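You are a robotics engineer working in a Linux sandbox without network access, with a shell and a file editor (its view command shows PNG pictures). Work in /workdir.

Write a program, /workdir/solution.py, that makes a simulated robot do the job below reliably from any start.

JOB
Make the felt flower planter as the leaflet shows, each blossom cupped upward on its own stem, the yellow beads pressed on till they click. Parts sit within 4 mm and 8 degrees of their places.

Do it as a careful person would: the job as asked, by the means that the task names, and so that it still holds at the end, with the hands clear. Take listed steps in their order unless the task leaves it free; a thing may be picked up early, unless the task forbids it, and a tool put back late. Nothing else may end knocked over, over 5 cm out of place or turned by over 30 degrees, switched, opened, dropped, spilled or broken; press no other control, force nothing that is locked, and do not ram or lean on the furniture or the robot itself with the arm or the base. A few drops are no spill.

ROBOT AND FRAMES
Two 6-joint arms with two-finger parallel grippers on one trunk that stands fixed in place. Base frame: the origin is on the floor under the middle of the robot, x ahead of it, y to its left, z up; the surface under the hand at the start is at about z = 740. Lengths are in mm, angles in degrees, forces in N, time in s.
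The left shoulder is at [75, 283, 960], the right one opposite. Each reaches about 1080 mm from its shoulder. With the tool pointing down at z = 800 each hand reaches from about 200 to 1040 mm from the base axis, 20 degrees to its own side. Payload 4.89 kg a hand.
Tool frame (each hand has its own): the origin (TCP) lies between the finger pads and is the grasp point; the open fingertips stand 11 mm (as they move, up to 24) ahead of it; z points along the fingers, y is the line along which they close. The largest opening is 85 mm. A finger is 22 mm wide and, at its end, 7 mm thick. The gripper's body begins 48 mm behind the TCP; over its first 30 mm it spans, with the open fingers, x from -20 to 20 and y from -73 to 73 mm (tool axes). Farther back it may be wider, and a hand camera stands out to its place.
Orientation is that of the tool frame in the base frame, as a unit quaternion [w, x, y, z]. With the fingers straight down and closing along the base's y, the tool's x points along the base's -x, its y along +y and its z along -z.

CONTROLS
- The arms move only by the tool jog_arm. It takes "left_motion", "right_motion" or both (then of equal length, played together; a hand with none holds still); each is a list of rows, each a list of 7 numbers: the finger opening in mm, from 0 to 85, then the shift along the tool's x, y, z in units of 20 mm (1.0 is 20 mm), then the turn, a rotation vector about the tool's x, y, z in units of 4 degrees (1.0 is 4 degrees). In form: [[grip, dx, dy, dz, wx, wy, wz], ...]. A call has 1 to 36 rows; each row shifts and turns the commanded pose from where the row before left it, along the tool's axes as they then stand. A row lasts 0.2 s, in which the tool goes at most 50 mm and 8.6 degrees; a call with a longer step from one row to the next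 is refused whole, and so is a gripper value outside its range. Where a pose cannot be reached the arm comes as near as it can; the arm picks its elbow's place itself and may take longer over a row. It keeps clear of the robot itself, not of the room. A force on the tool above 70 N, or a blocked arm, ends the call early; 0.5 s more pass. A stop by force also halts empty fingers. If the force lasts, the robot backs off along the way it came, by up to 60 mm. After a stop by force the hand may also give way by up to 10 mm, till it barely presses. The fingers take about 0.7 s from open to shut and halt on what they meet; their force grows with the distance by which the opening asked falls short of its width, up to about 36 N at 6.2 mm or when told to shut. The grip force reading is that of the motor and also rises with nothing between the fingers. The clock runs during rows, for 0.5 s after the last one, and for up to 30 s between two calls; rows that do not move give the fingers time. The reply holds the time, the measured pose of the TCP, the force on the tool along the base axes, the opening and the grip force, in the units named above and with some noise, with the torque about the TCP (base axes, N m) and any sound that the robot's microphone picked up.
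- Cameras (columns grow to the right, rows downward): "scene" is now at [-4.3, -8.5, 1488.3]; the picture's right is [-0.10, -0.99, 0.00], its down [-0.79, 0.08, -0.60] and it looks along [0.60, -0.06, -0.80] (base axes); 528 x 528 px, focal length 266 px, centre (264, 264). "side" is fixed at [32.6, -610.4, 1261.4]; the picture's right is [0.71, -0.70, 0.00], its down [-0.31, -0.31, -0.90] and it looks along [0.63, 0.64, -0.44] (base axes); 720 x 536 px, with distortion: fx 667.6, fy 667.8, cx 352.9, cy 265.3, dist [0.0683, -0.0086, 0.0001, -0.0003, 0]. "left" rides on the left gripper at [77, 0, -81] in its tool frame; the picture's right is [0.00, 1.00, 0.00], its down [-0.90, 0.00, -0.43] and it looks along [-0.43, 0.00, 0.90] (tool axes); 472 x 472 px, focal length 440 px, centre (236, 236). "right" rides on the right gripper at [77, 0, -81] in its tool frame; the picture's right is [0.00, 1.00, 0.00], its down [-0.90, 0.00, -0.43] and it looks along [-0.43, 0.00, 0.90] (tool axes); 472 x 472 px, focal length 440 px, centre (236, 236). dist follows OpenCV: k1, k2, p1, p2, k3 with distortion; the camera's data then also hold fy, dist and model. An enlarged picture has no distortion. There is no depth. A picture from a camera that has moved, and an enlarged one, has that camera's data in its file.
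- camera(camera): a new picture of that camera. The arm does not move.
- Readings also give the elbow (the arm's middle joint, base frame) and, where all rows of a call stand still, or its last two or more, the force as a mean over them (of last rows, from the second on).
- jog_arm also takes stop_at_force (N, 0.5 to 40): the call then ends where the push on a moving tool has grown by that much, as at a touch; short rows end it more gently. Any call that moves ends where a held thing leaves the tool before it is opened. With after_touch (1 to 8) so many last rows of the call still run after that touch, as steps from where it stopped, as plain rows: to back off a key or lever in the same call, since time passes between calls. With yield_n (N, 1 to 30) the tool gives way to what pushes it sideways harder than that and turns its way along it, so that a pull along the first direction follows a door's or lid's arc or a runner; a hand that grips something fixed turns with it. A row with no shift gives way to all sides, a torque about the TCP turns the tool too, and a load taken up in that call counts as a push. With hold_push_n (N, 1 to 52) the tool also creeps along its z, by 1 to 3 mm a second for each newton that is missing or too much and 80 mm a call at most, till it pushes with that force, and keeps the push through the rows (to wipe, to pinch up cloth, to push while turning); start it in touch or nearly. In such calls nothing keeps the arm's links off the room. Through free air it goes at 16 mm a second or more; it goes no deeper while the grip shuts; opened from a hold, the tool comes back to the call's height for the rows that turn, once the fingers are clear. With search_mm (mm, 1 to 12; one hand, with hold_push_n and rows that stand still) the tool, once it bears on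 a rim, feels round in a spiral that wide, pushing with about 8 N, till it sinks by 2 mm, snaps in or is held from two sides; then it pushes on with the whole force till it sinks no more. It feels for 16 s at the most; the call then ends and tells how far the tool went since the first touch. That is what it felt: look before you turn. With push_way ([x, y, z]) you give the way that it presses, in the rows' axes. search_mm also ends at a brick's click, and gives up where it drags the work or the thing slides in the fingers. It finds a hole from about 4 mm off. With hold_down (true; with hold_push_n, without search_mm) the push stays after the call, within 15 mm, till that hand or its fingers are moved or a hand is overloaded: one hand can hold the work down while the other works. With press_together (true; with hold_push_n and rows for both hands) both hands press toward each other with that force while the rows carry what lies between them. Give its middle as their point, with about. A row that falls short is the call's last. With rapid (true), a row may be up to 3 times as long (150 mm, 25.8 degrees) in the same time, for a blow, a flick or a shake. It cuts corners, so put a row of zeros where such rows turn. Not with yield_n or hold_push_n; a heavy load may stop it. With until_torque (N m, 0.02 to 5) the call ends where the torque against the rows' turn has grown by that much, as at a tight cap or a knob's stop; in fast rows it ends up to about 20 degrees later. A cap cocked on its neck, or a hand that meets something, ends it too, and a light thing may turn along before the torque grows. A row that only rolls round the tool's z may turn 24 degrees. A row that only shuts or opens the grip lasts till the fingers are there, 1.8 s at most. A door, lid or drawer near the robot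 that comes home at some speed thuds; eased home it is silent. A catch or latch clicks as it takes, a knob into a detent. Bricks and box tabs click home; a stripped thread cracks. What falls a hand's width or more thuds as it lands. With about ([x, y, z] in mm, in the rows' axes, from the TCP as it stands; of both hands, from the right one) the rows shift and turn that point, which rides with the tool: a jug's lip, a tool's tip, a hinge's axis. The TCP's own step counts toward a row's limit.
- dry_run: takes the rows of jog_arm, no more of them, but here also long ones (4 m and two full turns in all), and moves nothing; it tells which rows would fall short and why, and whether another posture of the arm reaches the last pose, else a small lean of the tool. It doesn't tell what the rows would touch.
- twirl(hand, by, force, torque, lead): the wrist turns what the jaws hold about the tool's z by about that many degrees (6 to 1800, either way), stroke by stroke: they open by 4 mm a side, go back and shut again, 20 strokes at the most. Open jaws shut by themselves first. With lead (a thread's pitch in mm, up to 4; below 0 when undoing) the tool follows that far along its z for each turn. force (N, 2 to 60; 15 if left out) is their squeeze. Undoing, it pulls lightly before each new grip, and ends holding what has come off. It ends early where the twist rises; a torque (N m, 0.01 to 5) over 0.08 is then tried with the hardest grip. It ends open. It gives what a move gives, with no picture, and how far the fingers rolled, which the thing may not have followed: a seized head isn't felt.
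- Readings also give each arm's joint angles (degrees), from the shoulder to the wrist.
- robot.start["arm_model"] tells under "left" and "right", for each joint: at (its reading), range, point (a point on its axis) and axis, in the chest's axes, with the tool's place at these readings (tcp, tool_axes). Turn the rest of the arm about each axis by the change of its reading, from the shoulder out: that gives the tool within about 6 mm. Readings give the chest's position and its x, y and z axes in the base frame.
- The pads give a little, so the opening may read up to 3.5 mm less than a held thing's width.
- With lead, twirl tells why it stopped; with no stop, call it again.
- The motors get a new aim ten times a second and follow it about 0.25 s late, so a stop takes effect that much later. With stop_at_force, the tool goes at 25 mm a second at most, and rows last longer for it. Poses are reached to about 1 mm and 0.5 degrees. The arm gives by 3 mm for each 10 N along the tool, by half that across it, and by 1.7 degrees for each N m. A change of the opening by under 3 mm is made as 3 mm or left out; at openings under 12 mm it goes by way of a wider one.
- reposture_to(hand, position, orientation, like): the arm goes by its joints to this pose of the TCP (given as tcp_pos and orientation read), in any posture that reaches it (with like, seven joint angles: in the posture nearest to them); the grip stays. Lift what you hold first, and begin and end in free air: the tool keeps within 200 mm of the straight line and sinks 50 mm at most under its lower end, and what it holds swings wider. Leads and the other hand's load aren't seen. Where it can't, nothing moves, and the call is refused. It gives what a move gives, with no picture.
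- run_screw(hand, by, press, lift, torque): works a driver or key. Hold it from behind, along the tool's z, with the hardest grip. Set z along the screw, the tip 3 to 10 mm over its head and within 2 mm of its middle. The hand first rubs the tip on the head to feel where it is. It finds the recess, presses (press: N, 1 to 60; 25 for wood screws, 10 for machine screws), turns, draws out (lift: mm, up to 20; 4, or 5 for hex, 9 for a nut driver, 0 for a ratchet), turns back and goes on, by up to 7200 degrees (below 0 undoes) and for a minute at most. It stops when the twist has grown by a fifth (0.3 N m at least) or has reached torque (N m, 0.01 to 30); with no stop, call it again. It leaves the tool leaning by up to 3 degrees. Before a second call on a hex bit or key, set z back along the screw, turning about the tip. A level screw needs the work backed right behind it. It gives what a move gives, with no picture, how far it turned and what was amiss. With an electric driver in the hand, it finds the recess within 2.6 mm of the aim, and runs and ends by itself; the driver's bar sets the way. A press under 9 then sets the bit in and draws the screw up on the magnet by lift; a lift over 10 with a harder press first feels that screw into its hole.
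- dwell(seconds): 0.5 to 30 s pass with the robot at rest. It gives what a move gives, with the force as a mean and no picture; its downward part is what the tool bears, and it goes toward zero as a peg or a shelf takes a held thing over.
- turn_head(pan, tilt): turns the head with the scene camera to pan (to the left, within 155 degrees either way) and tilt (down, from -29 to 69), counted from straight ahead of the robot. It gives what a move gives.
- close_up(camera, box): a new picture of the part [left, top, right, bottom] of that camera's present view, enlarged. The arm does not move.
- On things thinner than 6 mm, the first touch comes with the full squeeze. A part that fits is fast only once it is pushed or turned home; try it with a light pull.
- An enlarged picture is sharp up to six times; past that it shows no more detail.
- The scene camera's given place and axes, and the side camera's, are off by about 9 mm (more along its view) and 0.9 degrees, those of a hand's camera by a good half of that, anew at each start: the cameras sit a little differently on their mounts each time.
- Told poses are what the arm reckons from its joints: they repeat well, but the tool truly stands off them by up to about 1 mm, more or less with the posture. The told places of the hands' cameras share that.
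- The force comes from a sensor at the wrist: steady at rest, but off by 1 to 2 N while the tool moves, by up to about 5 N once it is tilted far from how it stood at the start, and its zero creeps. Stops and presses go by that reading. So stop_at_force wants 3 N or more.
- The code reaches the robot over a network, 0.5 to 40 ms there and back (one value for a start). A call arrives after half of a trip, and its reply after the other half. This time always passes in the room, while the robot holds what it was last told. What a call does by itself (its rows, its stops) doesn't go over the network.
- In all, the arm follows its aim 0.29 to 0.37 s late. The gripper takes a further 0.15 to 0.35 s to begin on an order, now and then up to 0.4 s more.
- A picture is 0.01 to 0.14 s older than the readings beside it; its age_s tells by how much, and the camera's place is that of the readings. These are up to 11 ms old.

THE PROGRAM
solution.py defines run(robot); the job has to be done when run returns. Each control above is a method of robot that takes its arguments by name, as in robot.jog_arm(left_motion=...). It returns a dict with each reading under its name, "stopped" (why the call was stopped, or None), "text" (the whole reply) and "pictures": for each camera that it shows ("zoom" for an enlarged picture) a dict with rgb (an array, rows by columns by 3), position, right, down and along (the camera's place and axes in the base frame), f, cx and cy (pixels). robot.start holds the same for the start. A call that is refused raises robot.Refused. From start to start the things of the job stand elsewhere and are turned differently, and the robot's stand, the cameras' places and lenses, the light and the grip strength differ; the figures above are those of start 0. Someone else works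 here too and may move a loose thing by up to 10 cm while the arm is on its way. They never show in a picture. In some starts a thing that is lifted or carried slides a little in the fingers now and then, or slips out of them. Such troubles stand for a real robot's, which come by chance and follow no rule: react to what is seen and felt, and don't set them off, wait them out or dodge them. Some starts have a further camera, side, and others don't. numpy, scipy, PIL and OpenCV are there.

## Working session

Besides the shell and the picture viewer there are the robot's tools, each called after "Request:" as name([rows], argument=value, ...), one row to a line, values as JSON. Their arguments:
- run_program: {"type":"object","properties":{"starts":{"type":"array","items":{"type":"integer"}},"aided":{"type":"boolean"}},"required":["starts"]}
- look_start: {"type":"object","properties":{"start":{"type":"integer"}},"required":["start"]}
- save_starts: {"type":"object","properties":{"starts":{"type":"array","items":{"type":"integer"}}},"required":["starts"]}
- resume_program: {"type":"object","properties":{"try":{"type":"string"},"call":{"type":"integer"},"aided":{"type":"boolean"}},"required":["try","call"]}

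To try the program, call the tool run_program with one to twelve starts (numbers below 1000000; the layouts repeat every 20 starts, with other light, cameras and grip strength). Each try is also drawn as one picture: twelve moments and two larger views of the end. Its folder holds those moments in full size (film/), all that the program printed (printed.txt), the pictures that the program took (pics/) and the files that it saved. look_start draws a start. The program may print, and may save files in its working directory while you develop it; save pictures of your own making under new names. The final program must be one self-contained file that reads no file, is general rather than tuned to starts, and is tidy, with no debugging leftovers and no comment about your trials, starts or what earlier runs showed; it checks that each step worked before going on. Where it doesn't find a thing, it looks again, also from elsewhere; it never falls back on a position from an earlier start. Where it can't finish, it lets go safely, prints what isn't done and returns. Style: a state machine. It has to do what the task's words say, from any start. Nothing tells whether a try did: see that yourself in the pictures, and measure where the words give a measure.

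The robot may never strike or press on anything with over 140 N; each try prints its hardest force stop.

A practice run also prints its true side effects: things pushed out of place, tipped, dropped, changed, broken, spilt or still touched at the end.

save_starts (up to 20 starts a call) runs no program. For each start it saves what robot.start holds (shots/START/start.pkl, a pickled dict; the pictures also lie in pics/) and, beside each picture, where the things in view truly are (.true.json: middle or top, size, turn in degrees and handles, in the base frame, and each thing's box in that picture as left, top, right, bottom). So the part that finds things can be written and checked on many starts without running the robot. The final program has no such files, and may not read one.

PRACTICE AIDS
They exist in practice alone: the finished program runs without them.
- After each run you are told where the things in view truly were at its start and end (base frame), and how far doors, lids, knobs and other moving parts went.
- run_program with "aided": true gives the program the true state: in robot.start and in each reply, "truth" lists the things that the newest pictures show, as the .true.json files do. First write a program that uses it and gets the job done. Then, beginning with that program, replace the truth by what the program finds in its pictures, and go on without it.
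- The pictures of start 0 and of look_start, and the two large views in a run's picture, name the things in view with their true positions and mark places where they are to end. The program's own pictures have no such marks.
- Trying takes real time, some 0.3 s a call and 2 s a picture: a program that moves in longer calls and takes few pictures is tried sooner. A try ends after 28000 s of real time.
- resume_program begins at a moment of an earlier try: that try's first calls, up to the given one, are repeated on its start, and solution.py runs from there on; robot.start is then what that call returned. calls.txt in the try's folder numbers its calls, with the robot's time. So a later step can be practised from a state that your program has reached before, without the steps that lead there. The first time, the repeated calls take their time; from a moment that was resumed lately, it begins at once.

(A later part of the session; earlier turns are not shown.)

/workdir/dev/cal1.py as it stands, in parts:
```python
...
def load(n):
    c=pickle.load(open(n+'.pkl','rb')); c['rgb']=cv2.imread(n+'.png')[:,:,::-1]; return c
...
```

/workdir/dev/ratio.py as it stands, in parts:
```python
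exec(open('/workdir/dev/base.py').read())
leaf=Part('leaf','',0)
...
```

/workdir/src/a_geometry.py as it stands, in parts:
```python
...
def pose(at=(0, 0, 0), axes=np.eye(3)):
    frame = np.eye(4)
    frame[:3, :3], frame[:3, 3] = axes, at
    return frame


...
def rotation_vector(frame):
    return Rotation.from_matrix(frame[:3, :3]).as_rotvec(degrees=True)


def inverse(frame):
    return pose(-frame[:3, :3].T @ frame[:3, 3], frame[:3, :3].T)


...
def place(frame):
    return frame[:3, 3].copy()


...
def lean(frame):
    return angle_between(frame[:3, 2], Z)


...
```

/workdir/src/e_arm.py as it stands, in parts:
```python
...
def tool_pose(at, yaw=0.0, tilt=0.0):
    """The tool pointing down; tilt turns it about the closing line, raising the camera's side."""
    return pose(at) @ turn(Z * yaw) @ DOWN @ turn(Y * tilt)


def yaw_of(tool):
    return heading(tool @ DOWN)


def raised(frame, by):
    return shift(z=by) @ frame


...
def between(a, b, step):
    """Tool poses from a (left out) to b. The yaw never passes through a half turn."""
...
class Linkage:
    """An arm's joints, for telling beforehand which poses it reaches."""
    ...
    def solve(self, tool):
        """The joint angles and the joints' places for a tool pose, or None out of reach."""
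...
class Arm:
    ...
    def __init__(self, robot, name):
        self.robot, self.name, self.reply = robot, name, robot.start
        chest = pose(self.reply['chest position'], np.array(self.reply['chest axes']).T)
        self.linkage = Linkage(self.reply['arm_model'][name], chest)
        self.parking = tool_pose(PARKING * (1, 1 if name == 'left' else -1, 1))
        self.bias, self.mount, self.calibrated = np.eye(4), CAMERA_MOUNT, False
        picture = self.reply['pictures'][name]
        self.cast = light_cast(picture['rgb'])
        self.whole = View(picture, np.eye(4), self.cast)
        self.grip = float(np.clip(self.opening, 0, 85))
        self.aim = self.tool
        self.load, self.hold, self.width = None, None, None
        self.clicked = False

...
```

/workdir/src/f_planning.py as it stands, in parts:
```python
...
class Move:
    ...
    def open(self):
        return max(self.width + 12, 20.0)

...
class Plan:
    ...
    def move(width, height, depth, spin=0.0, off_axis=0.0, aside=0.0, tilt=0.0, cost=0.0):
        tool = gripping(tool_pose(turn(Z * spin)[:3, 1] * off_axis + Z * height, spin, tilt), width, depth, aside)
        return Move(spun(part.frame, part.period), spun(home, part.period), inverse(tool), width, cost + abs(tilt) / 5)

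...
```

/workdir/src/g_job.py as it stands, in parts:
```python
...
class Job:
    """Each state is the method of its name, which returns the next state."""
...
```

```bash
cd /workdir; sed -n 280,312p src/g_job.py; for f in dev/dbg.py dev/t0.py dev/t4.py dev/t5.py dev/base.py dev/build.sh dev/sub.py; do echo "=== $f"; cat $f; done; ls dev runs | head -100
```

```text
        return best

    def examine(self, part, first):
        """Finds the pose of what a distant sighting shows, from several sides. Tells whether it is the part."""
        points, sightings = first.over_spot((0, 50, 150)), []
        order = sorted(SIDE_STANCES[:2], key=lambda stances: abs(stances[0][0] - yaw_of(self.arm.aim)))
        for stances in (order[0], SIDE_STANCES[2], order[1], SIDE_STANCES[3]):
            if len(sightings) == (1 if part.kind == 'bead' else 3):
                break
            if not self.face(np.median(points, axis=0), 240, stances):
                continue
            seen = self.sight(part, points, first)
            if seen and len(points) > 1 and angle_between(seen.ray, first.ray) > 12:
                points = crossing(first, seen)[None]
                seen = self.sight(part, points, first)
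            if seen and len(points) == 1:
                sightings.append(seen)
        if part.kind == 'bead' and sightings:
            middle = sightings[0].over_spot([points[0, 2] - sightings[0].spot[2]])[0]
            part.frame = self.bead_pose(part, sightings[0], middle)
        elif len(sightings) > 1:
            fit = fit_loose(sightings, part)
            if fit.share > (0.35 if in_hole(self.kit, fit.frame) else 0.48):
                part.frame = settled(self.kit, part, fit.frame)
        return part.frame is not None

    def bead_pose(self, bead, sighting, middle):
        """Fits the bead and looks at one of its ends to tell which has the hole."""
        fit = fit_bead(sighting, self.kit, bead, middle)
        if not fit.good:
            return None
        frame, along = hole_down(sighting.view, fit.frame), wrap(bearing(fit.frame[:3, 2]), 180)
        for yaw in (along, np.clip(wrap(along + 180), -150, 150)):
=== dev/dbg.py


# ---- development only ----
import os, time as _time, pickle as _pickle
np.set_printoptions(suppress=True, precision=2, linewidth=200)
_log = open('log.txt', 'w')
_J = {}
def L(*a):
    t = _J['t'] if 't' in _J else 0
    print(f'{t:7.1f}', *a, file=_log, flush=True)
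_n = [0]
_fit = fit_shape
def fit_shape(sights, shape, prior, spread, pivot=None, axes=None, reach=4.0):
    r = _fit(sights, shape, prior, spread, pivot, axes, reach)
    if _J.get('state') == 'calibrate':
        return r
    if _J.get('state') == 'search' and not _J.get('all'):
        return r
    view, hiders = sights[0]
    _n[0] += 1
    name = f"{_n[0]:03d}_{_J.get('state')}"
    img = np.ascontiguousarray(view.raw[:, :, ::-1]).copy()
    for fr, col in ((prior, (0, 0, 255)), (r.frame, (0, 255, 255))):
        pts, _, _ = outline(view, shape, fr, 5)
        hid = view.cover(hiders)
        px = view.project(carry(fr, pts))
        for p in px[view.lookup(hid, px) == 0] if len(px) else []:
            img[int(round(p[1])), int(round(p[0]))] = col
            if col[1]: cv2.circle(img, (int(round(p[0])), int(round(p[1]))), 1, col, -1)
    cv2.putText(img, f'{r.share:.2f} {r.count}', (4, 460), 0, 0.6, (255, 255, 0), 2)
    cv2.imwrite(name + '.jpg', img, [1, 85])
    if KEEP or not r.good:
        _pickle.dump(dict(views=[(dict(rgb=cv2.imencode('.png', v.raw)[1], f=v.focal, cx=v.centre[0] + .5, cy=v.centre[1] + .5), v.frame, v.cast, h) for v, h in sights],
                          shape=(shape.pieces, shape.colours, shape.marks), prior=prior, spread=spread, pivot=pivot, axes=axes, reach=reach), open(name + '.pkl', 'wb'))
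    A = np.eye(3) if axes is None else axes
    c = shape.middle if pivot is None else pivot
    L('   fit', name, f'share {r.share:.2f} n {r.count}', 'd', A.T @ (carry(r.frame, c) - carry(prior, c)), 'rot', A.T @ rotation_vector(r.frame @ inverse(prior)), 'at', carry(r.frame, shape.middle))
    return r
KEEP = True
_vinit = View.__init__
def _vi(self, picture, frame, cast):
    _vinit(self, picture, frame, cast); self.raw = np.array(picture['rgb'])
View.__init__ = _vi
_look = Arm.look
def _lk(self, points=None, margin=6.0):
    v = _look(self, points, margin)
    if points is None or _J.get('state') == 'search':
        _n[0] += 1
        name = f"{_n[0]:03d}_{_J.get('state')}_view"
        cv2.imwrite(name + '.png', v.raw[:, :, ::-1])
        _pickle.dump((dict(f=v.focal, cx=v.centre[0] + .5, cy=v.centre[1] + .5), v.frame, v.cast, self.tool, _J['job'].kit), open(name + '.pkl', 'wb'))
    return v
Arm.look = _lk
_jog = Arm.jog
def _jg(self, rows, **o):
    s = _jog(self, rows, **o)
    r = self.reply; _J['t'] = r['time']
    extra = [l for l in r['text'].split('\n') if not l.startswith(('left', 'right', 'chest', 'head', 'time', 'truth')) and l.strip()]
    L(f'      {self.name[0]} {len(rows)} {o or ""}', place(self.tool), f'yaw {yaw_of(self.tool):.1f} tilt {180 - lean(self.tool):.1f} open {self.opening} gf', r[self.name + '_finger_force'], 'F', r[self.name + '_force'], extra or '')
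    return s
Arm.jog = _jg
_sm = solve_mount
def solve_mount(shots, mount, kit):
    r = _sm(shots, mount, kit)
    L('   mount', place(inverse(mount) @ r[0]), rotation_vector(inverse(mount) @ r[0]), 'kit', place(r[1]), heading(r[1]), 'rms', r[2], [len(s[2]) for s in shots])
    return r
def _wrap(name):
    f = getattr(Job, name)
    def g(self):
        _J['state'] = name; _J['job'] = self
        L(name.upper(), self.part or '', f'cpu {_time.process_time():.0f}')
        if name in ('locate', 'search', 'set_down', 'recover'):
            _n[0] += 1
            idx = lambda p: None if p is None else self.parts.index(p)
            _pickle.dump(dict(kit=self.kit, part=idx(self.part), tries={idx(k): v for k, v in self.tries.items()}, foot=self.leaflet_foot,
                              arms=[dict(name=a.name, mount=a.mount, bias=a.bias, grip=a.grip, cast=a.cast, aim=a.aim, hold=a.hold, width=a.width, load=idx(a.load)) for a in self.arms],
                              parts=[(p.frame, p.rests, p.last_seen, p.done, p.clicked) for p in self.parts]), open(f'{_n[0]:03d}_{name}.job', 'wb'))
        if 'STOP' in globals() and STOP(self, name):
            return State.END
        try:
            return f(self)
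        except Exception as e:
            L('   !!!', repr(e))
            raise
    setattr(Job, name, g)
for _s in State:
    if _s is not State.END: _wrap(_s.name.lower())
_ex = Job.examine
def _exm(self, part, first):
    L('   examine', part, first.spot, f'area {first.area:.0f}')
    r = _ex(self, part, first)
    L('   ->', r, *((part.middle(), 'axis', part.frame[:3, 2]) if r else ()))
    return r
Job.examine = _exm
_fl = fit_loose
def fit_loose(sightings, part):
    r = _fl(sightings, part)
    ims = []
    for s in sightings:
        img = np.ascontiguousarray(s.view.raw[:, :, ::-1]).copy()
        for p in s.view.project(carry(r.frame, outline(s.view, part.shape, r.frame, 5)[0])):
            cv2.circle(img, (int(round(p[0])), int(round(p[1]))), 1, (0, 0, 255), -1)
        ims.append(img)
    _n[0] += 1
    cv2.imwrite(f'{_n[0]:03d}_loose.jpg', np.hstack(ims), [1, 85])
    L(f'   loose {_n[0]:03d} share {r.share:.2f} n {r.count}')
    return r
_mp = Job.make_plan
def _mkp(self, part):
    p = _mp(self, part)
    if p is None:
        L('   no plan for', part)
        return p
    put = p.goal @ inverse(p.move.hold)
    L(f'   plan {part}: {p.arm.name} home {p.move.home} width {p.move.width:.1f} cost {p.cost:.1f} pick yaw {yaw_of(p.pick):.0f} tilt {180 - lean(p.pick):.0f} put yaw {yaw_of(put):.0f} tilt {180 - lean(put):.0f} lean {lean(p.source):.0f}->{lean(p.goal):.0f} foot {self.leaflet_foot}')
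    return p
Job.make_plan = _mkp
=== dev/t0.py
KEEP = False
=== dev/t4.py

# lets parts fall on their way, to practise the recovery
_aim = Job.aim
_dropped = set()
def _aimdrop(self):
    part, arm = self.part, self.arm
    rng = np.random.default_rng([int(abs(self.robot.start['pictures']['scene']['position'][0]) * 100), self.parts.index(part)])
    if part in _dropped or rng.uniform() > DROP.get(part.kind, 0):
        return _aim(self)
    _dropped.add(part)
    entry = pose(carry(self.home(part), Z * part.travel), self.plan.goal[:3, :3])
    way = self.room().route(arm, raised(hovering(entry @ inverse(arm.hold), *HOVER[part.kind]), 10))
    arm.follow(way[:rng.integers(1, len(way) + 1)])
    grip = arm.grip
    L('   DROP', part, place(arm.tool @ arm.hold))
    print('DROP', part)
    arm.set_grip(arm.opening + 9)
    arm.move(raised(arm.aim, 45))
    arm.set_grip(grip)
    raise Trouble('dropped on purpose')
Job.aim = _aimdrop
DROP = dict(leaf=0.4, stem=0.4, large=0.4, small=0.4, bead=0.4)
KEEP = False
TRIES = 8
=== dev/t5.py

# grips parts higher than the program believes, as if they had slid down
_pick = Job.pick
_slid = set()
def _pickhigh(self):
    part = self.part
    rng = np.random.default_rng([int(abs(self.robot.start['pictures']['scene']['position'][0]) * 100), self.parts.index(part)])
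    if part not in _slid and self.plan.move.home:
        _slid.add(part)
        by = rng.uniform(0.1, 1) * {'leaf': 24, 'stem': 17, 'large': 3, 'small': 3, 'bead': 3.5}[part.kind]
        L('   SLIDE', part, by)
        print('SLIDE', part, round(by, 1))
        part.frame = self.plan.source = raised(self.plan.source, by)
    return _pick(self)
Job.pick = _pickhigh
KEEP = False
def STOP(job, name): return name == 'choose' and all(p.done for p in job.parts if p.kind in ('leaf', 'stem'))
=== dev/base.py
import sys,pickle,glob,json,time
for _f in sorted(glob.glob('/workdir/src/*.py')): exec(compile(open(_f).read(),_f,'exec'))
np.set_printoptions(suppress=True,precision=2,linewidth=170)
def truth(i):
    t=json.load(open(f'/workdir/shots/{i}/pics/000_scene.true.json')); t=[x for x in t.values() if isinstance(x,list)][0]
    return np.array([e for e in t if e['name']=='large pink blossom'][0]['centre'])-[608,241,764]+[555,-50,783.3]
def told(c): return pose(c['position'],np.c_[c['right'],c['down'],c['along']])
def load_fit(f):
    d=pickle.load(open(f,'rb')); sights=[]
    for p,fr,cast,h in d['views']:
        p=dict(p); p['rgb']=cv2.imdecode(p['rgb'],1); v=View(p,fr,cast); v.raw=p['rgb']; sights.append((v,h))
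    d['sights']=sights; d['shape']=Shape(*d['shape']); return d
def refit(d,shape=None,**kw):
    a=dict(prior=d['prior'],spread=d['spread'],pivot=d['pivot'],axes=d['axes'],reach=d['reach']); a.update(kw)
    shape=shape or d['shape']
    r=fit_shape(d['sights'],shape,**a)
    A=np.eye(3) if a['axes'] is None else a['axes']; c=shape.middle if a['pivot'] is None else a['pivot']
    return r,A.T@(carry(r.frame,c)-carry(a['prior'],c)),A.T@rotation_vector(r.frame@inverse(a['prior']))
def draw(view,shape,frame,hiders=(),up=1):
    img=cv2.resize(np.ascontiguousarray(view.raw[:,:,::-1]),None,fx=up,fy=up,interpolation=cv2.INTER_CUBIC)
    pts,_,_=outline(view,shape,frame,5); px=view.project(carry(frame,pts))
    for p in px[view.lookup(view.cover(hiders),px)==0]:
        q=np.round((p+.5)*up-.5).astype(int); cv2.circle(img,tuple(q.tolist()),1,(0,0,255),-1)
    return img
def load_view(f):
    p,fr,cast,tool,kit=pickle.load(open(f[:-4]+'.pkl','rb')); p['rgb']=cv2.imread(f[:-4]+'.png')[:,:,::-1].copy()
    v=View(p,fr,cast); v.raw=p['rgb']; v.tool=tool; v.kit=kit; return v
=== dev/build.sh
#!/bin/bash
# build.sh [tail.py ...] : joins the sources into solution.py, with optional development tails
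cd /workdir; cat src/*.py "$@" > solution.py; python3 -m py_compile solution.py && wc -l solution.py
=== dev/sub.py
def sub(f,a,b,n=1):
    f='/workdir/src/'+[x for x in __import__('os').listdir('/workdir/src') if x.startswith(f)][0]
    s=open(f).read(); assert s.count(a)==n,(f,a,s.count(a)); open(f,'w').write(s.replace(a,b))
dev:
a.png
b.png
base.py
beadgap.py
build.sh
cal0.py
cal1.py
dbg.py
drops.py
kin.py
lib0.py
lib1.py
m.png
m1.png
m13.png
m2.png
mc.py
mc2.py
mont.py
o1.txt
o2.txt
off.py
ratio.py
s10.py
s11.py
s2.py
s20.py
s21.py
s22.py
s3.py
s4.py
s5.py
s6.py
s7.py
s8.py
s9.py
scenes.png
shapes0.py
shapes1.py
show.sh
solution_run012.py
sub.py
t0.py
t1.py
t2.py
t3.py
t4.py
t5.py
undefined.py

runs:
002_start1
003_start0
004_start1
004_start10
004_start11
004_start12
004_start2
004_start3
004_start4
004_start5
004_start6
004_start7
004_start8
004_start9
005_start0
006_start0
007_start0
008_start0
009_start0
010_start0
011_start1
011_start11
011_start5
011_start9
012_start1
012_start11
012_start5
012_start9
013_start13
013_start15
013_start2
013_start7
014_start11
015_start0
015_start4
016_start22
016_start23
016_start26
016_start27
016_start28
016_start30
017_start0
017_start3
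017_start5
018_start3
018_start5
018_start8
019_start21
```

```bash
cd /workdir; ls runs/019_start36 | head -40; cat runs/019_start36/printed.txt | head -60; grep -n "" runs/019_start36/calls.txt | tail -5
```

```text
001_calibrate_view.pkl
001_calibrate_view.png
002_calibrate_view.pkl
002_calibrate_view.png
003_calibrate_view.pkl
003_calibrate_view.png
004_calibrate_view.pkl
004_calibrate_view.png
005_calibrate_view.pkl
005_calibrate_view.png
006_calibrate_view.pkl
006_calibrate_view.png
007_calibrate_view.pkl
007_calibrate_view.png
008_calibrate_view.pkl
008_calibrate_view.png
009_calibrate_view.pkl
009_calibrate_view.png
010_calibrate_view.pkl
010_calibrate_view.png
011_locate.job
012_locate.jpg
013_aim.jpg
014_aim.jpg
015_verify.jpg
016_locate.job
017_locate.jpg
018_aim.jpg
019_aim.jpg
020_verify.jpg
021_locate.job
022_locate.jpg
023_aim.jpg
024_aim.jpg
025_verify.jpg
026_locate.job
027_locate.jpg
028_aim.jpg
029_aim.jpg
030_verify.jpg
bead of flower 1: the right arm fell short of its aim
bead of flower 1: the right arm fell short of its aim
bead of flower 1: the right arm fell short of its aim
bead of flower 1: the right arm fell short of its aim
bead of flower 1: the right arm fell short of its aim
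bead of flower 1: the right arm fell short of its aim
bead of flower 1: the right arm fell short of its aim
bead of flower 1: the right arm fell short of its aim
bead of flower 1: the right arm fell short of its aim
bead of flower 1: the right arm fell short of its aim
bead of flower 1: the right arm fell short of its aim
bead of flower 1: the right arm fell short of its aim
bead of flower 1: the right arm fell short of its aim
bead of flower 1: the right arm fell short of its aim
Not done: short stem of flower 1, short stem of flower 3, long stem of flower 2, long stem of flower 4, large purple blossom of flower 1, large blue blossom of flower 3, large pink blossom of flower 2, large white blossom of flower 4, small white blossom of flower 1, small pink blossom of flower 3, small purple blossom of flower 2, small blue blossom of flower 4, bead of flower 1, bead of flower 3, bead of flower 2, bead of flower 4
151:151 185.6 s jog_arm
152:152 186.7 s jog_arm
153:153 187.6 s jog_arm
154:154 188.6 s jog_arm
155:155 189.5 s jog_arm
```

```bash
cd /workdir; grep -n -m1 -B32 -A22 '!!!' runs/019_start36/log.txt | cut -c1-260; python3 - <<'E'
import pickle
s=pickle.load(open('/workdir/shots/0/start.pkl','rb'))
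print(s['arm_model']['right'])
E
```

```text
99-  126.4       r 10 {'stop_at_force': 4.0} [ 532.3 -254.4  830.8] yaw -89.7 tilt 0.5 open 2.3 gf 36.2 F [0.6, 0.9, 0.7] ["stopped in row 10 (right hand): the force on the tool changed by as much as was asked; the commanded pose now lies on the row's line, as
100-  127.7       r 1  [ 532.3 -254.4  830.8] yaw -89.7 tilt 0.5 open 16.0 gf 0.0 F [0.5, 0.6, 0.6] 
101-  128.9       r 3  [ 532.1 -254.5  885.9] yaw -89.7 tilt 0.5 open 16.0 gf 0.2 F [0.6, 0.1, -0.4] 
102-  128.9 VERIFY leaf of flower 4 cpu 10
103-  128.9    fit 030_verify share 0.98 n 126 d [-0.54  0.13  0.07] rot [0.12 0.05 0.54] at [ 532.18 -254.73  817.52]
104-  128.9 CHOOSE leaf of flower 4 cpu 10
105-  128.9 SEARCH bead of flower 1 cpu 10
106-  132.6       r 14  [ 575.8 -365.6 1028.8] yaw -0.1 tilt 9.8 open 85.1 gf 0.0 F [0.4, 0.1, -0.5] 
107-  132.6    examine bead of flower 1 [ 740.43 -414.75  739.95] area 167
108-  135.7       r 12  [ 706.4 -381.6  933.1] yaw -75.0 tilt 0.2 open 85.1 gf 0.1 F [-0.7, 0.0, 0.2] 
109-  135.7    -> True [ 734.68 -414.32  747.2 ] axis [0. 0. 1.]
110-  135.7    examine bead of flower 3 [ 734.16 -275.91  739.95] area 171
111-  137.6       r 5  [ 701.1 -261.6  932.5] yaw -74.9 tilt 0.3 open 85.1 gf 0.1 F [0.8, 0.2, 0.5] 
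112-  137.6    -> True [ 723.75 -280.83  756.2 ] axis [0. 0. 1.]
113-  137.6    examine bead of flower 2 [ 482.55 -220.23  748.95] area 154
114-  139.9       r 7  [ 483.1 -213.5  940.8] yaw -74.9 tilt 0.3 open 85.1 gf 0.1 F [1.2, 0.2, -0.5] 
115-  139.9    -> True [ 482.86 -223.67  756.2 ] axis [0. 0. 1.]
116-  143.2       r 12  [ 575.9 -115.9 1028.1] yaw -0.3 tilt 10.1 open 85.1 gf 0.0 F [0.4, 0.0, -0.1] 
117-  143.2    examine bead of flower 4 [ 643.95 -160.55  748.95] area 161
118-  146.4       r 12  [ 622.5 -128.5  940.5] yaw -74.9 tilt 0.1 open 85.1 gf 0.1 F [0.7, 0.8, -0.2] 
119-  146.4    -> True [ 640.57 -160.2   756.21] axis [0. 0. 1.]
120-  146.4 CHOOSE bead of flower 1 cpu 12
121-  146.4 LOCATE bead of flower 1 cpu 12
122-  146.4    plan bead of flower 1: right home False width 15.0 cost 9.0 pick yaw -0 tilt 28 put yaw 0 tilt 28 lean 0->0 foot 197.0
123-  154.6       r 14  [ 730.9 -414.6  823.7] yaw 0.1 tilt 28.0 open 26.8 gf 0.0 F [1.4, 0.3, -0.4] 
124-  154.6    fit 043_locate share 0.78 n 171 d [-0.04  0.12 -0.06] rot [0. 0. 0.] at [ 734.64 -414.2   747.14]
125-  154.6 PICK bead of flower 1 cpu 16
126-  158.0       r 13 {'stop_at_force': 4.0} [ 730.2 -414.5  769.4] yaw 0.1 tilt 28.0 open 26.8 gf 0.0 F [1.5, 0.0, -0.1] 
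127-  160.0       r 1  [ 730.2 -414.6  769.4] yaw 0.1 tilt 28.0 open 14.8 gf 23.9 F [1.3, -0.1, -0.1] 
128-  161.1       r 2  [ 729.9 -414.6  788.7] yaw 0.1 tilt 28.0 open 14.8 gf 24.6 F [0.7, 0.4, -0.5] 
129-  161.1 SET_DOWN bead of flower 1 cpu 16
130-  164.2       r 16  [ 422.5 -311.7  833.4] yaw -0.0 tilt 28.0 open 14.8 gf 24.8 F [1.4, 0.1, -0.6] 
131:  164.2    !!! Trouble('the right arm fell short of its aim')
132-  164.2 RECOVER bead of flower 1 cpu 16
133-  165.3       r 2  [ 421.9 -311.6  853.9] yaw 0.1 tilt 27.9 open 14.8 gf 23.9 F [0.8, 0.5, -1.0] 
134-  165.3 SET_DOWN bead of flower 1 cpu 16
135-  166.2       r 3  [ 420.7 -311.6  836.2] yaw -0.0 tilt 28.0 open 14.8 gf 24.1 F [1.4, 0.8, -0.6] 
136-  166.2    !!! Trouble('the right arm fell short of its aim')
137-  166.2 RECOVER bead of flower 1 cpu 16
138-  167.2       r 2  [ 420.6 -311.5  856.3] yaw 0.1 tilt 28.0 open 14.8 gf 24.1 F [0.8, 0.5, -0.9] 
139-  167.2 SET_DOWN bead of flower 1 cpu 16
140-  168.1       r 3  [ 419.8 -310.8  840. ] yaw -0.0 tilt 28.0 open 14.8 gf 24.3 F [1.0, 0.5, -0.1] 
141-  168.1    !!! Trouble('the right arm fell short of its aim')
142-  168.1 RECOVER bead of flower 1 cpu 16
143-  169.2       r 2  [ 419.  -310.8  859.8] yaw -0.0 tilt 27.9 open 14.8 gf 24.7 F [1.3, 0.1, -1.0] 
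144-  169.2 SET_DOWN bead of flower 1 cpu 17
145-  170.1       r 3  [ 418.1 -311.   843.6] yaw -0.0 tilt 28.0 open 14.8 gf 24.6 F [1.6, 0.9, -0.4] 
146-  170.1    !!! Trouble('the right arm fell short of its aim')
147-  170.1 RECOVER bead of flower 1 cpu 17
148-  171.1       r 2  [ 417.9 -311.1  863.7] yaw 0.1 tilt 27.9 open 14.8 gf 24.3 F [0.9, 0.3, -0.8] 
149-  171.1 SET_DOWN bead of flower 1 cpu 17
150-  172.0       r 3  [ 418.  -310.8  845.3] yaw -0.0 tilt 28.0 open 14.8 gf 24.5 F [0.8, 0.9, -0.5] 
151-  172.0    !!! Trouble('the right arm fell short of its aim')
152-  172.0 RECOVER bead of flower 1 cpu 17
153-  173.1       r 2  [ 417.1 -310.7  865.2] yaw 0.1 tilt 27.9 open 14.8 gf 24.4 F [1.4, 0.3, -0.8] 
{'at': [6.91, 9.4, 0.0, 94.59, 104.01, 89.99, 6.91], 'range': [[-170.0, 170.0], [-95.0, 112.0], [0.0, 0.0], [2.0, 164.0], [-66.0, 273.0], [-170.0, 170.0], [-175.0, 175.0]], 'point': [[60.0, -420.0, 0.0], [43.4, -283.0, 0.0], [43.4, -283.0, 0.0], [128.1, -404.7, 419.3], [505.7, -358.9, 324.5], [490.4, -232.8, 324.5], [589.7, -220.8, 224.5]], 'axis': [[0.0, 0.0, 1.0], [-0.1203, 0.9927, 0.0], [0.0, 0.0, 0.0], [-0.1203, 0.9927, 0.0], [0.1203, -0.9927, 0.0], [-0.9927, -0.1203, -0.0002], [0.0002, 0.0002, -1.0]], 'slides': [False, False, False, False, False, False, False], 'tcp': [589.7, -220.8, 82.4], 'tool_axes': [[-1.0, 0.0, -0.0002], [0.0, 1.0, 0.0002], [0.0002, 0.0002, -1.0]]}
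```

```bash
cd /workdir; cat > dev/t6.py <<'E'

# probes the reach with dry runs
import pickle as _pk
def run(robot):
    job = Job(robot)
    for arm in job.arms: arm.move(arm.parking)
    rng = np.random.default_rng(1)
    out = []
    n = 0
    while n < 700:
        arm = job.arms[n % 2]
        side = 1 if arm.name == 'left' else -1
        at = np.array([rng.uniform(330, 620) if n % 3 else rng.uniform(330, 900), side * rng.uniform(-330, 560), rng.choice([750, 760, 800, 900, 980])])
        tool = tool_pose(at, rng.uniform(-166, 166), rng.choice([0, 0, 14, -14, 28, -28, 42, -40, 55, 65]))
        sol = arm.linkage.solve(tool)
        if sol is None and rng.uniform() > 0.15: continue
        high = raised(tool, max(1000 - at[2], 0))
        poses = between(arm.aim, high, 60)
        if len(poses) > 24: poses = poses[::-1][::2][::-1]
        poses += between(high, tool, 25)
        steps = [inverse(a) @ b for a, b in zip([arm.aim] + poses, poses)]
        rows = [[85.0, *map(float, place(s) / 20), *map(float, rotation_vector(s) / 4)] for s in steps]
        try:
            r = robot.dry_run(**{arm.name + '_motion': rows})
        except robot.Refused as e:
            r = {'text': 'REFUSED ' + str(e)}
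        if n < 3: print({k: v for k, v in r.items() if k != 'pictures'})
        out.append((arm.name, tool, poses, sol, r['text']))
        n += 1
    _pk.dump(out, open('probe.pkl', 'wb'))
E
dev/build.sh dev/t6.py
```

```text
1936 solution.py
```

Request:
run_program(starts=[0])

```text
start 0: the program ran to its end; ended at 24 s after 702 calls; force stops 0; side effects: none; picture: runs/020_start0/film.png
truly, at the start (base frame, mm): short stem middle [690.0, 260.0, 802.0], turned -90.0 degrees; felt leaf middle [690.0, 40.0, 786.0], turned -90.0 degrees; large purple blossom middle [520.0, 241.0, 764.0], turned -90.0 degrees; small white blossom middle [590.0, -329.0, 764.0], turned -90.0 degrees; long stem middle [690.0, 212.0, 819.0], turned -90.0 degrees; felt leaf middle [690.0, -20.0, 786.0], turned -90.0 degrees; large pink blossom middle [608.0, 241.0, 764.0], turned -90.0 degrees; small purple blossom middle [515.0, -251.0, 764.0], turned -90.0 degrees; short stem middle [690.0, 116.0, 802.0], turned -90.0 degrees; felt leaf middle [690.0, -80.0, 786.0], turned -90.0 degrees; large blue blossom middle [520.0, 153.0, 764.0], turned -90.0 degrees; small pink blossom middle [590.0, -251.0, 764.0], turned -90.0 degrees; long stem middle [690.0, 164.0, 819.0], turned -90.0 degrees; felt leaf middle [690.0, -140.0, 786.0], turned -90.0 degrees; large white blossom middle [608.0, 153.0, 764.0], turned -90.0 degrees; small blue blossom middle [515.0, -329.0, 764.0], turned -90.0 degrees
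truly, at the end (base frame, mm): short stem middle [690.0, 260.0, 802.0], turned -90.0 degrees; felt leaf middle [690.0, 40.0, 786.0], turned -90.0 degrees; large purple blossom middle [520.0, 241.0, 764.0], turned -90.0 degrees; small white blossom middle [590.0, -329.0, 764.0], turned -90.0 degrees; long stem middle [690.0, 212.0, 819.0], turned -90.0 degrees; felt leaf middle [690.0, -20.0, 786.0], turned -90.0 degrees; large pink blossom middle [608.0, 241.0, 764.0], turned -90.0 degrees; small purple blossom middle [515.0, -251.0, 764.0], turned -90.0 degrees; short stem middle [690.0, 116.0, 802.0], turned -90.0 degrees; felt leaf middle [690.0, -80.0, 786.0], turned -90.0 degrees; large blue blossom middle [520.0, 153.0, 764.0], turned -90.0 degrees; small pink blossom middle [590.0, -251.0, 764.0], turned -90.0 degrees; long stem middle [690.0, 164.0, 819.0], turned -90.0 degrees; felt leaf middle [690.0, -140.0, 786.0], turned -90.0 degrees; large white blossom middle [608.0, 153.0, 764.0], turned -90.0 degrees; small blue blossom middle [515.0, -329.0, 764.0], turned -90.0 degrees
{'stopped': None, 'text': 'every row is in reach', 'every row is in reach': ''}
{'stopped': None, 'text': 'every row is in reach', 'every row is in reach': ''}
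{'stopped': None, 'text': 'every row is in reach', 'every row is in reach': ''}
```

```bash
cd /workdir; cat > dev/s30.py <<'E'
exec(open('/workdir/dev/base.py').read())
import re
out=pickle.load(open('/workdir/runs/020_start0/probe.pkl','rb'))
st=pickle.load(open('/workdir/shots/0/start.pkl','rb'))
chest=pose(st['chest position'],np.array(st['chest axes']).T)
lk={n:Linkage(st['arm_model'][n],chest) for n in ('left','right')}
c=Counter()
for name,tool,poses,sol,text in out:
    ok=text.startswith('every row')
    c[(sol is not None,ok)]+=1
    if sol is not None and not ok:
        print(name,place(tool),round(yaw_of(tool)),round(180-lean(tool)),sol[0].round(),len(poses),text[:230].replace('\n',' | '))
print(c)
E
python3 dev/s30.py | cut -c1-330 | head -120
```

```text
right [ 411.32 -101.82  750.  ] 153 65 [  52.   55.  128.  205.  153. -115.] 24 right hand would fall short: row 14, 15, 16, 17, 18, 19, 20, 21, 22, 23, 24 (row 14: the arm would meet the robot's body; short by 34.0 mm and 13.0 degrees; no clear posture reaches the last pose from here; it does with the tool t
left [515.41 386.5  980.  ] -116 65 [  14.   14.  134.  171.  153. -116.] 24 left hand would fall short: row 22, 23 (row 22: the arm would meet the robot's body; short by 8.0 mm and 6.0 degrees; no clear posture reaches the last pose from here; it does with the tool turned by [-3.0, -6.0, -14.0] degrees ab
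right [617.17 315.12 750.  ] 157 28 [  51.   77.   28.  113.  117. -107.] 34 right hand would fall short: row 24 (row 24: joint 3 at its end (1 is at the shoulder); short by 13.0 mm and 2.0 degrees; another posture of the arm reaches the last pose)
right [638.45 140.28 800.  ] -74 40 [ 44.  71.  31.  80. 125. 125.] 23 right hand would fall short: row 15 (row 15: joint 3 at its end (1 is at the shoulder); short by 10.0 mm and 1.0 degrees; another posture of the arm reaches the last pose)
right [556.41 312.05 800.  ] -63 0 [ 47.  67.  35. 102.  90. 110.] 23 right hand would fall short: row 15 (row 15: joint 3 at its end (1 is at the shoulder); short by 7.0 mm and 0.0 degrees; another posture of the arm reaches the last pose)
left [516.08 510.79 760.  ] 163 65 [-59.  64. 149. 241.  28. 121.] 25 left hand would fall short: row 23, 24, 25 (row 23: the arm would meet the robot's body; short by 4.0 mm and 0.0 degrees; no clear posture reaches the last pose from here; it does with the tool turned by [1.0, -11.0, 10.0] degrees
left [436.88 170.61 800.  ] 120 65 [-17.  57. 155. 238.  28. 119.] 32 left hand would fall short: row 27, 28, 29, 30, 31, 32 (row 27: the arm would meet the robot's body; short by 12.0 mm and 0.0 degrees; no clear posture reaches the last pose from here; it does with the tool turned by [3.0, -5.0, 1
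left [342.97 400.53 750.  ] 100 14 [-37.   9. 160. 162.  78.  62.] 25 left hand would fall short: row 25 (row 25: the arm would meet the robot's body; short by 10.0 mm and 0.0 degrees; no clear posture reaches the last pose from here; it does with the tool turned by [2.0, -14.0, 4.0] degrees about t
right [592.38 308.87 800.  ] -57 0 [ 45.  72.  26.  98.  90. 103.] 23 right hand would fall short: row 15, 16, 17 (row 15: joint 3 at its end (1 is at the shoulder); short by 27.0 mm and 2.0 degrees; another posture of the arm reaches the last pose)
right [758.6  186.28 800.  ] 116 14 [ 29.  75.  20.  96.  76. -87.] 25 right hand would fall short: row 17 (row 17: joint 3 at its end (1 is at the shoulder); short by 35.0 mm and 5.0 degrees; another posture of the arm reaches the last pose)
right [336.22 295.32 760.  ] 24 28 [ 64.  50.  89. 161. 108.  37.] 24 right hand would fall short: row 21, 22, 23, 24 (row 21: the arm would meet the other arm; short by 24.0 mm and 0.0 degrees; no clear posture reaches the last pose from here; it does with the tool turned by [-6.0, 14.0, 0.0] degre
left [505.84 449.66 760.  ] 162 55 [-49.  59. 154. 243.  41. 128.] 24 left hand would fall short: row 19, 20, 21, 22, 23, 24 (row 19: the arm would meet the robot's body; short by 18.0 mm and 0.0 degrees; no clear posture reaches the last pose from here; it does with the tool turned by [3.0, -12.0, 
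left [346.66 479.5  800.  ] -102 42 [  -8.   27.  161.  204.  129. -116.] 26 left hand would fall short: row 24, 25, 26 (row 24: the arm would meet the robot's body; short by 9.0 mm and 0.0 degrees; no clear posture reaches the last pose from here; it does with the tool turned by [2.0, 11.0, 10.0] degrees 
right [ 584.52 -246.37  760.  ] 114 65 [ 27.  49. 110. 151. 155. -81.] 33 right hand would fall short: row 24, 25, 26, 27, 28, 29, 30, 31, 32, 33 (row 24: the arm would meet the robot's body; short by 20.0 mm and 0.0 degrees; no clear posture reaches the last pose from here; it does with the tool turned
right [367.12 -76.67 800.  ] -115 65 [  3.  64. 152. 261.  37. 141.] 31 right hand would fall short: row 29, 30, 31 (row 29: the arm would meet the robot's body; short by 10.0 mm and 0.0 degrees; no clear posture reaches the last pose from here; it does with the tool turned by [3.0, 6.0, 14.0] degrees
left [ 407.87 -120.93  750.  ] -60 65 [ 49.  83.  17.  35. 100.  -5.] 26 left hand would fall short: row 16 (row 16: joint 3 at its end (1 is at the shoulder); short by 22.0 mm and 3.0 degrees; another posture of the arm reaches the last pose)
left [865.56 -36.91 760.  ] -107 40 [ 11.  78.  27. 100.  50. -97.] 29 left hand would fall short: row 19 (row 19: joint 3 at its end (1 is at the shoulder); short by 12.0 mm and 2.0 degrees; another posture of the arm reaches the last pose)
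right [ 433.28 -258.65  760.  ] -139 42 [-19.  48. 161. 233.  54. 127.] 33 right hand would fall short: row 28, 29, 30, 31, 32, 33 (row 28: the arm would meet the robot's body; short by 17.0 mm and 0.0 degrees; no clear posture reaches the last pose from here; it does with the tool turned by [8.0, 7.0, 1
left [ 499.89 -288.5   750.  ] 12 28 [42. 69. 38. 90. 67. 51.] 24 left hand would fall short: row 14 (row 14: joint 3 at its end (1 is at the shoulder); short by 5.0 mm and 0.0 degrees; another posture of the arm reaches the last pose)
left [815.96  28.71 750.  ] -158 14 [  16.   71.   33.   93.   81. -143.] 32 left hand would fall short: row 22 (row 22: joint 3 at its end (1 is at the shoulder); short by 19.0 mm and 5.0 degrees; another posture of the arm reaches the last pose)
left [893.38 161.52 900.  ] 80 28 [ 16.  67.  23.  87. 118.  97.] 18 left hand would fall short: row 14 (row 14: joint 3 at its end (1 is at the shoulder); short by 9.0 mm and 1.0 degrees; another posture of the arm reaches the last pose)
left [ 458.63 -240.23  750.  ] -58 28 [50. 72. 31. 75. 94. -7.] 24 left hand would fall short: row 14, 15, 16 (row 14: joint 3 at its end (1 is at the shoulder); short by 24.0 mm and 2.0 degrees; another posture of the arm reaches the last pose)
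right [611.41 258.14 760.  ] -26 28 [35. 76. 23. 85. 66. 58.] 24 right hand would fall short: row 14, 15, 16, 17 (row 14: joint 3 at its end (1 is at the shoulder); short by 35.0 mm and 1.0 degrees; another posture of the arm reaches the last pose)
right [601.97 302.23 800.  ] 58 0 [ 45.  72.  26.  97.  90. -13.] 23 right hand would fall short: row 15, 16, 17 (row 15: joint 3 at its end (1 is at the shoulder); short by 27.0 mm and 2.0 degrees; another posture of the arm reaches the last pose)
left [801.23 496.83 750.  ] -21 42 [-10.  78.  21.  61. 110. -24.] 18 left hand would fall short: row 8 (row 8: joint 3 at its end (1 is at the shoulder); short by 26.0 mm and 3.0 degrees; another posture of the arm reaches the last pose)
right [452.03 232.62 750.  ] 101 42 [ 57.  75.  27.  69. 118. -36.] 28 right hand would fall short: row 18 (row 18: joint 3 at its end (1 is at the shoulder); short by 21.0 mm and 3.0 degrees; another posture of the arm reaches the last pose)
Counter({(True, True): 648, (True, False): 26, (False, False): 25, (False, True): 1})
```

```bash
cd /workdir; cat > dev/s31.py <<'E'
exec(open('/workdir/dev/base.py').read())
import re
out=pickle.load(open('/workdir/runs/020_start0/probe.pkl','rb'))
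st=pickle.load(open('/workdir/shots/0/start.pkl','rb'))
chest=pose(st['chest position'],np.array(st['chest axes']).T)
lk={n:Linkage(st['arm_model'][n],chest) for n in ('left','right')}
rows=[]
for name,tool,poses,sol,text in out:
    if sol is None: continue
    body="robot's body" in text
    a=sol[0]
    if a[2]>143 or a[4]>140 or a[4]<35 or body: rows.append((a[2],a.round(),body,name,place(tool).round()))
for r in sorted(rows,key=lambda r:r[0]): print(*r[1:])
for z in (900,850,835,800,770):
  for t in (28,-28):
    s=lk['right'].solve(tool_pose((420,-312,z),0,t)); print(z,t,s and s[0].round())
E
python3 dev/s31.py | cut -c1-330 | head -120
```

```text
[ 31.  67.  34.  93. 145. -81.] False left [825.  30. 900.]
[ 52.  68.  36.  88. 154. -73.] False right [644. 194. 900.]
[ 45.  64.  58.  74. 141. -35.] False right [572.  12. 760.]
[ 54.  65.  67. 118. 154. -74.] False left [ 565. -137.  750.]
[ 30.  58.  77. 137.  25.  91.] False left [ 524. -252.  800.]
[ 61.  48.  89. 122. 144. -72.] False left [ 430. -114.  800.]
[ 45.  31.  91. 103. 153. -69.] False right [554. -48. 980.]
[ 30.  57.  93. 159.  25.  99.] False left [ 454. -221.  760.]
[ -5.  62.  99. 200.  33. 134.] False left [754. 144. 750.]
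[ 37.  42. 100. 101. 146. -44.] False right [ 512. -166.  800.]
[ 31.  61. 101. 200.  32. 133.] False left [ 440. -209.  750.]
[  45.   48.  102.  172.  142. -116.] False right [568.   1. 800.]
[ 27.  49. 110. 151. 155. -81.] True right [ 585. -246.  760.]
[  12.   59.  111.  209.  147. -133.] False right [ 650. -362.  750.]
[ 36.  11. 115.  84. 146. -43.] False right [ 411. -250.  980.]
[ -0.  24. 120. 148. 145. -95.] False left [571. 487. 900.]
[ 42.  44. 120. 172. 145. -99.] False right [ 488. -122.  760.]
[  5.  38. 121. 168. 145. -99.] False left [581. 434. 800.]
[-30.  58. 125. 222.  33. 133.] False left [660. 374. 750.]
[ 25.  38. 126. 126. 147. -46.] False right [ 420. -330.  750.]
[-45.   0. 127.  88.  33.  45.] False right [ 513. -400.  980.]
[  52.   55.  128.  205.  153. -115.] True right [ 411. -102.  750.]
[-40.  42. 128. 170.  35.  90.] False right [ 618. -453.  750.]
[-62.   1. 130. 104.  28.  60.] False right [ 526. -554.  980.]
[  14.   14.  134.  171.  153. -116.] True left [515. 386. 980.]
[ 26.  25. 137. 120. 145. -42.] False left [340. 355. 800.]
[ -3.  38. 140. 171. 145. -81.] False left [411. 505. 750.]
[-46.  35. 142. 135.  34.  44.] False right [ 477. -374.  750.]
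[ 13.  22. 143. 178.  83. 152.] False left [422. 169. 760.]
[ 31.  32. 143. 201. 101.  22.] False left [401. 110. 760.]
[ 21.  28. 143. 181.  64. 111.] False right [341. -53. 750.]
[  1.  23. 143. 192.  79. -22.] False left [509. 232. 800.]
[  5.  19. 144. 166. 104.  75.] False right [ 423. -311.  760.]
[   8.   22.  144.  207.  131. -143.] False right [ 512. -385.  900.]
[ -43.  -49.  144.   91.   62. -100.] False left [338. 341. 980.]
[  4.  61. 145. 256.  63. 159.] False right [ 472. -145.  750.]
[ 19.  15. 145. 155. 103. 110.] False right [ 339. -238.  760.]
[  -1.   24.  145.  220.  115. -160.] False right [ 538. -400.  900.]
[ -9. -26. 146. 145. 100.  20.] False left [419. 386. 980.]
[-41.   8. 146. 144.  64.  69.] False left [441. 428. 800.]
[-33.  15. 146. 160.  90.  66.] False left [417. 494. 760.]
[-12.  12. 146. 172.  91.   2.] False left [470. 371. 800.]
[ 18.  10. 146. 195.  83.  -9.] False right [ 451. -123.  900.]
[-25. -26. 147. 120.  90. 110.] False right [ 342. -405.  900.]
[  -5.    1.  147.  139.   79. -132.] False right [ 350. -265.  800.]
[-20.  35. 147. 209.  96.  12.] False left [500. 465. 750.]
[ -34.    3.  147.  151.   90. -112.] False right [ 397. -485.  800.]
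[ -6.  19. 148. 165.  48.  88.] False left [416. 163. 800.]
[  15.   13.  148.  161.   90. -133.] False left [337. 205. 760.]
[-40.   9. 148. 198.  34. 135.] False left [568. 407. 980.]
[ 33.  21. 148. 193. 105.  31.] False right [ 367. -137.  800.]
[-17.  22. 149. 181.  99.  41.] False right [ 438. -439.  750.]
[-59.  64. 149. 241.  28. 121.] True left [516. 511. 760.]
[-42.   5. 149. 144.  64.  68.] False right [ 421. -418.  800.]
[ -1.  34. 150. 208. 104.  29.] False right [ 462. -351.  750.]
[ -36.    1.  150.  151.   90. -121.] False right [ 378. -485.  800.]
[ 16. -10. 150. 146. 130.  82.] False right [ 347. -358.  900.]
[-46.  21. 151. 179.  48. 101.] False right [ 502. -451.  800.]
[-19. -32. 151. 138.  54. -59.] False right [ 414. -252.  980.]
[ 20.  34. 151. 191. 132. -99.] False left [372. 335. 750.]
[-24. -22. 151. 112.  51.  65.] False left [351. 237. 900.]
[ -36.   18.  151.  143.   59. -133.] False right [ 377. -327.  750.]
[-10.  16. 152. 185.  67. 128.] False right [ 452. -256.  800.]
[  3.  64. 152. 261.  37. 141.] True right [367. -77. 800.]
[-42.  32. 152. 133.  42.  31.] False left [368. 276. 750.]
[-16.  17. 153. 171.  76.  96.] False left [403. 319. 750.]
[ -39.  -24.  153.  117.   51. -107.] False right [ 391. -319.  900.]
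[ -7.  -2. 153. 151.  90. -10.] False right [ 351. -321.  800.]
[   6.   10.  153.  164.   90. -107.] False left [332. 258. 760.]
[-49.  20. 154. 183.  80. -47.] False right [ 409. -548.  750.]
[-49.  59. 154. 243.  41. 128.] True left [506. 450. 760.]
[ -21.   14.  154.  171.  104. -103.] False right [ 363. -452.  760.]
[ -5.  10. 154. 164.  90.  60.] False right [ 351. -312.  760.]
[  -6.   -2.  155.  206.  103. -171.] False right [ 482. -381.  980.]
[-41.   4. 155. 154.  62. -98.] False left [416. 404. 800.]
[-17.  57. 155. 238.  28. 119.] True left [437. 171. 800.]
[-26.  -5. 155. 151.  90.  83.] False left [351. 411. 800.]
[-49.   9. 156. 164.  90. 100.] False right [ 338. -538.  760.]
[-34.   2. 156. 197.  80. -12.] False left [482. 495. 900.]
[-14.  12. 156. 168.  90. 148.] False right [ 356. -356.  750.]
[ 11.  34. 156. 218.  87.  -6.] False left [393. 204. 760.]
[-72. -16. 156. 149.  25. 100.] False right [ 473. -542.  980.]
[-16.  18. 159. 189.  97.  28.] False left [381. 402. 760.]
[-39.   6. 159. 166.  90.  22.] False right [ 334. -471.  760.]
[-37.   9. 160. 162.  78.  62.] True left [343. 401. 750.]
[-19.  48. 161. 233.  54. 127.] True right [ 433. -259.  760.]
[  -8.   27.  161.  204.  129. -116.] True left [347. 480. 800.]
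900 28 [ -3.   7. 117.  96.  91.  -3.]
900 -28 [ -6. -14. 155. 169.  87.  -5.]
850 28 [ -3.  12. 120. 105.  91.  -3.]
850 -28 [ -6.   1. 159. 188.  87.  -5.]
835 28 [ -3.  14. 121. 107.  91.  -3.]
835 -28 [ -6.   7. 159. 194.  87.  -5.]
800 28 [ -3.  18. 123. 113.  91.  -3.]
800 -28 [ -6.  20. 160. 208.  87.  -5.]
770 28 [ -3.  22. 124. 118.  91.  -3.]
770 -28 [ -6.  32. 160. 220.  87.  -5.]
```

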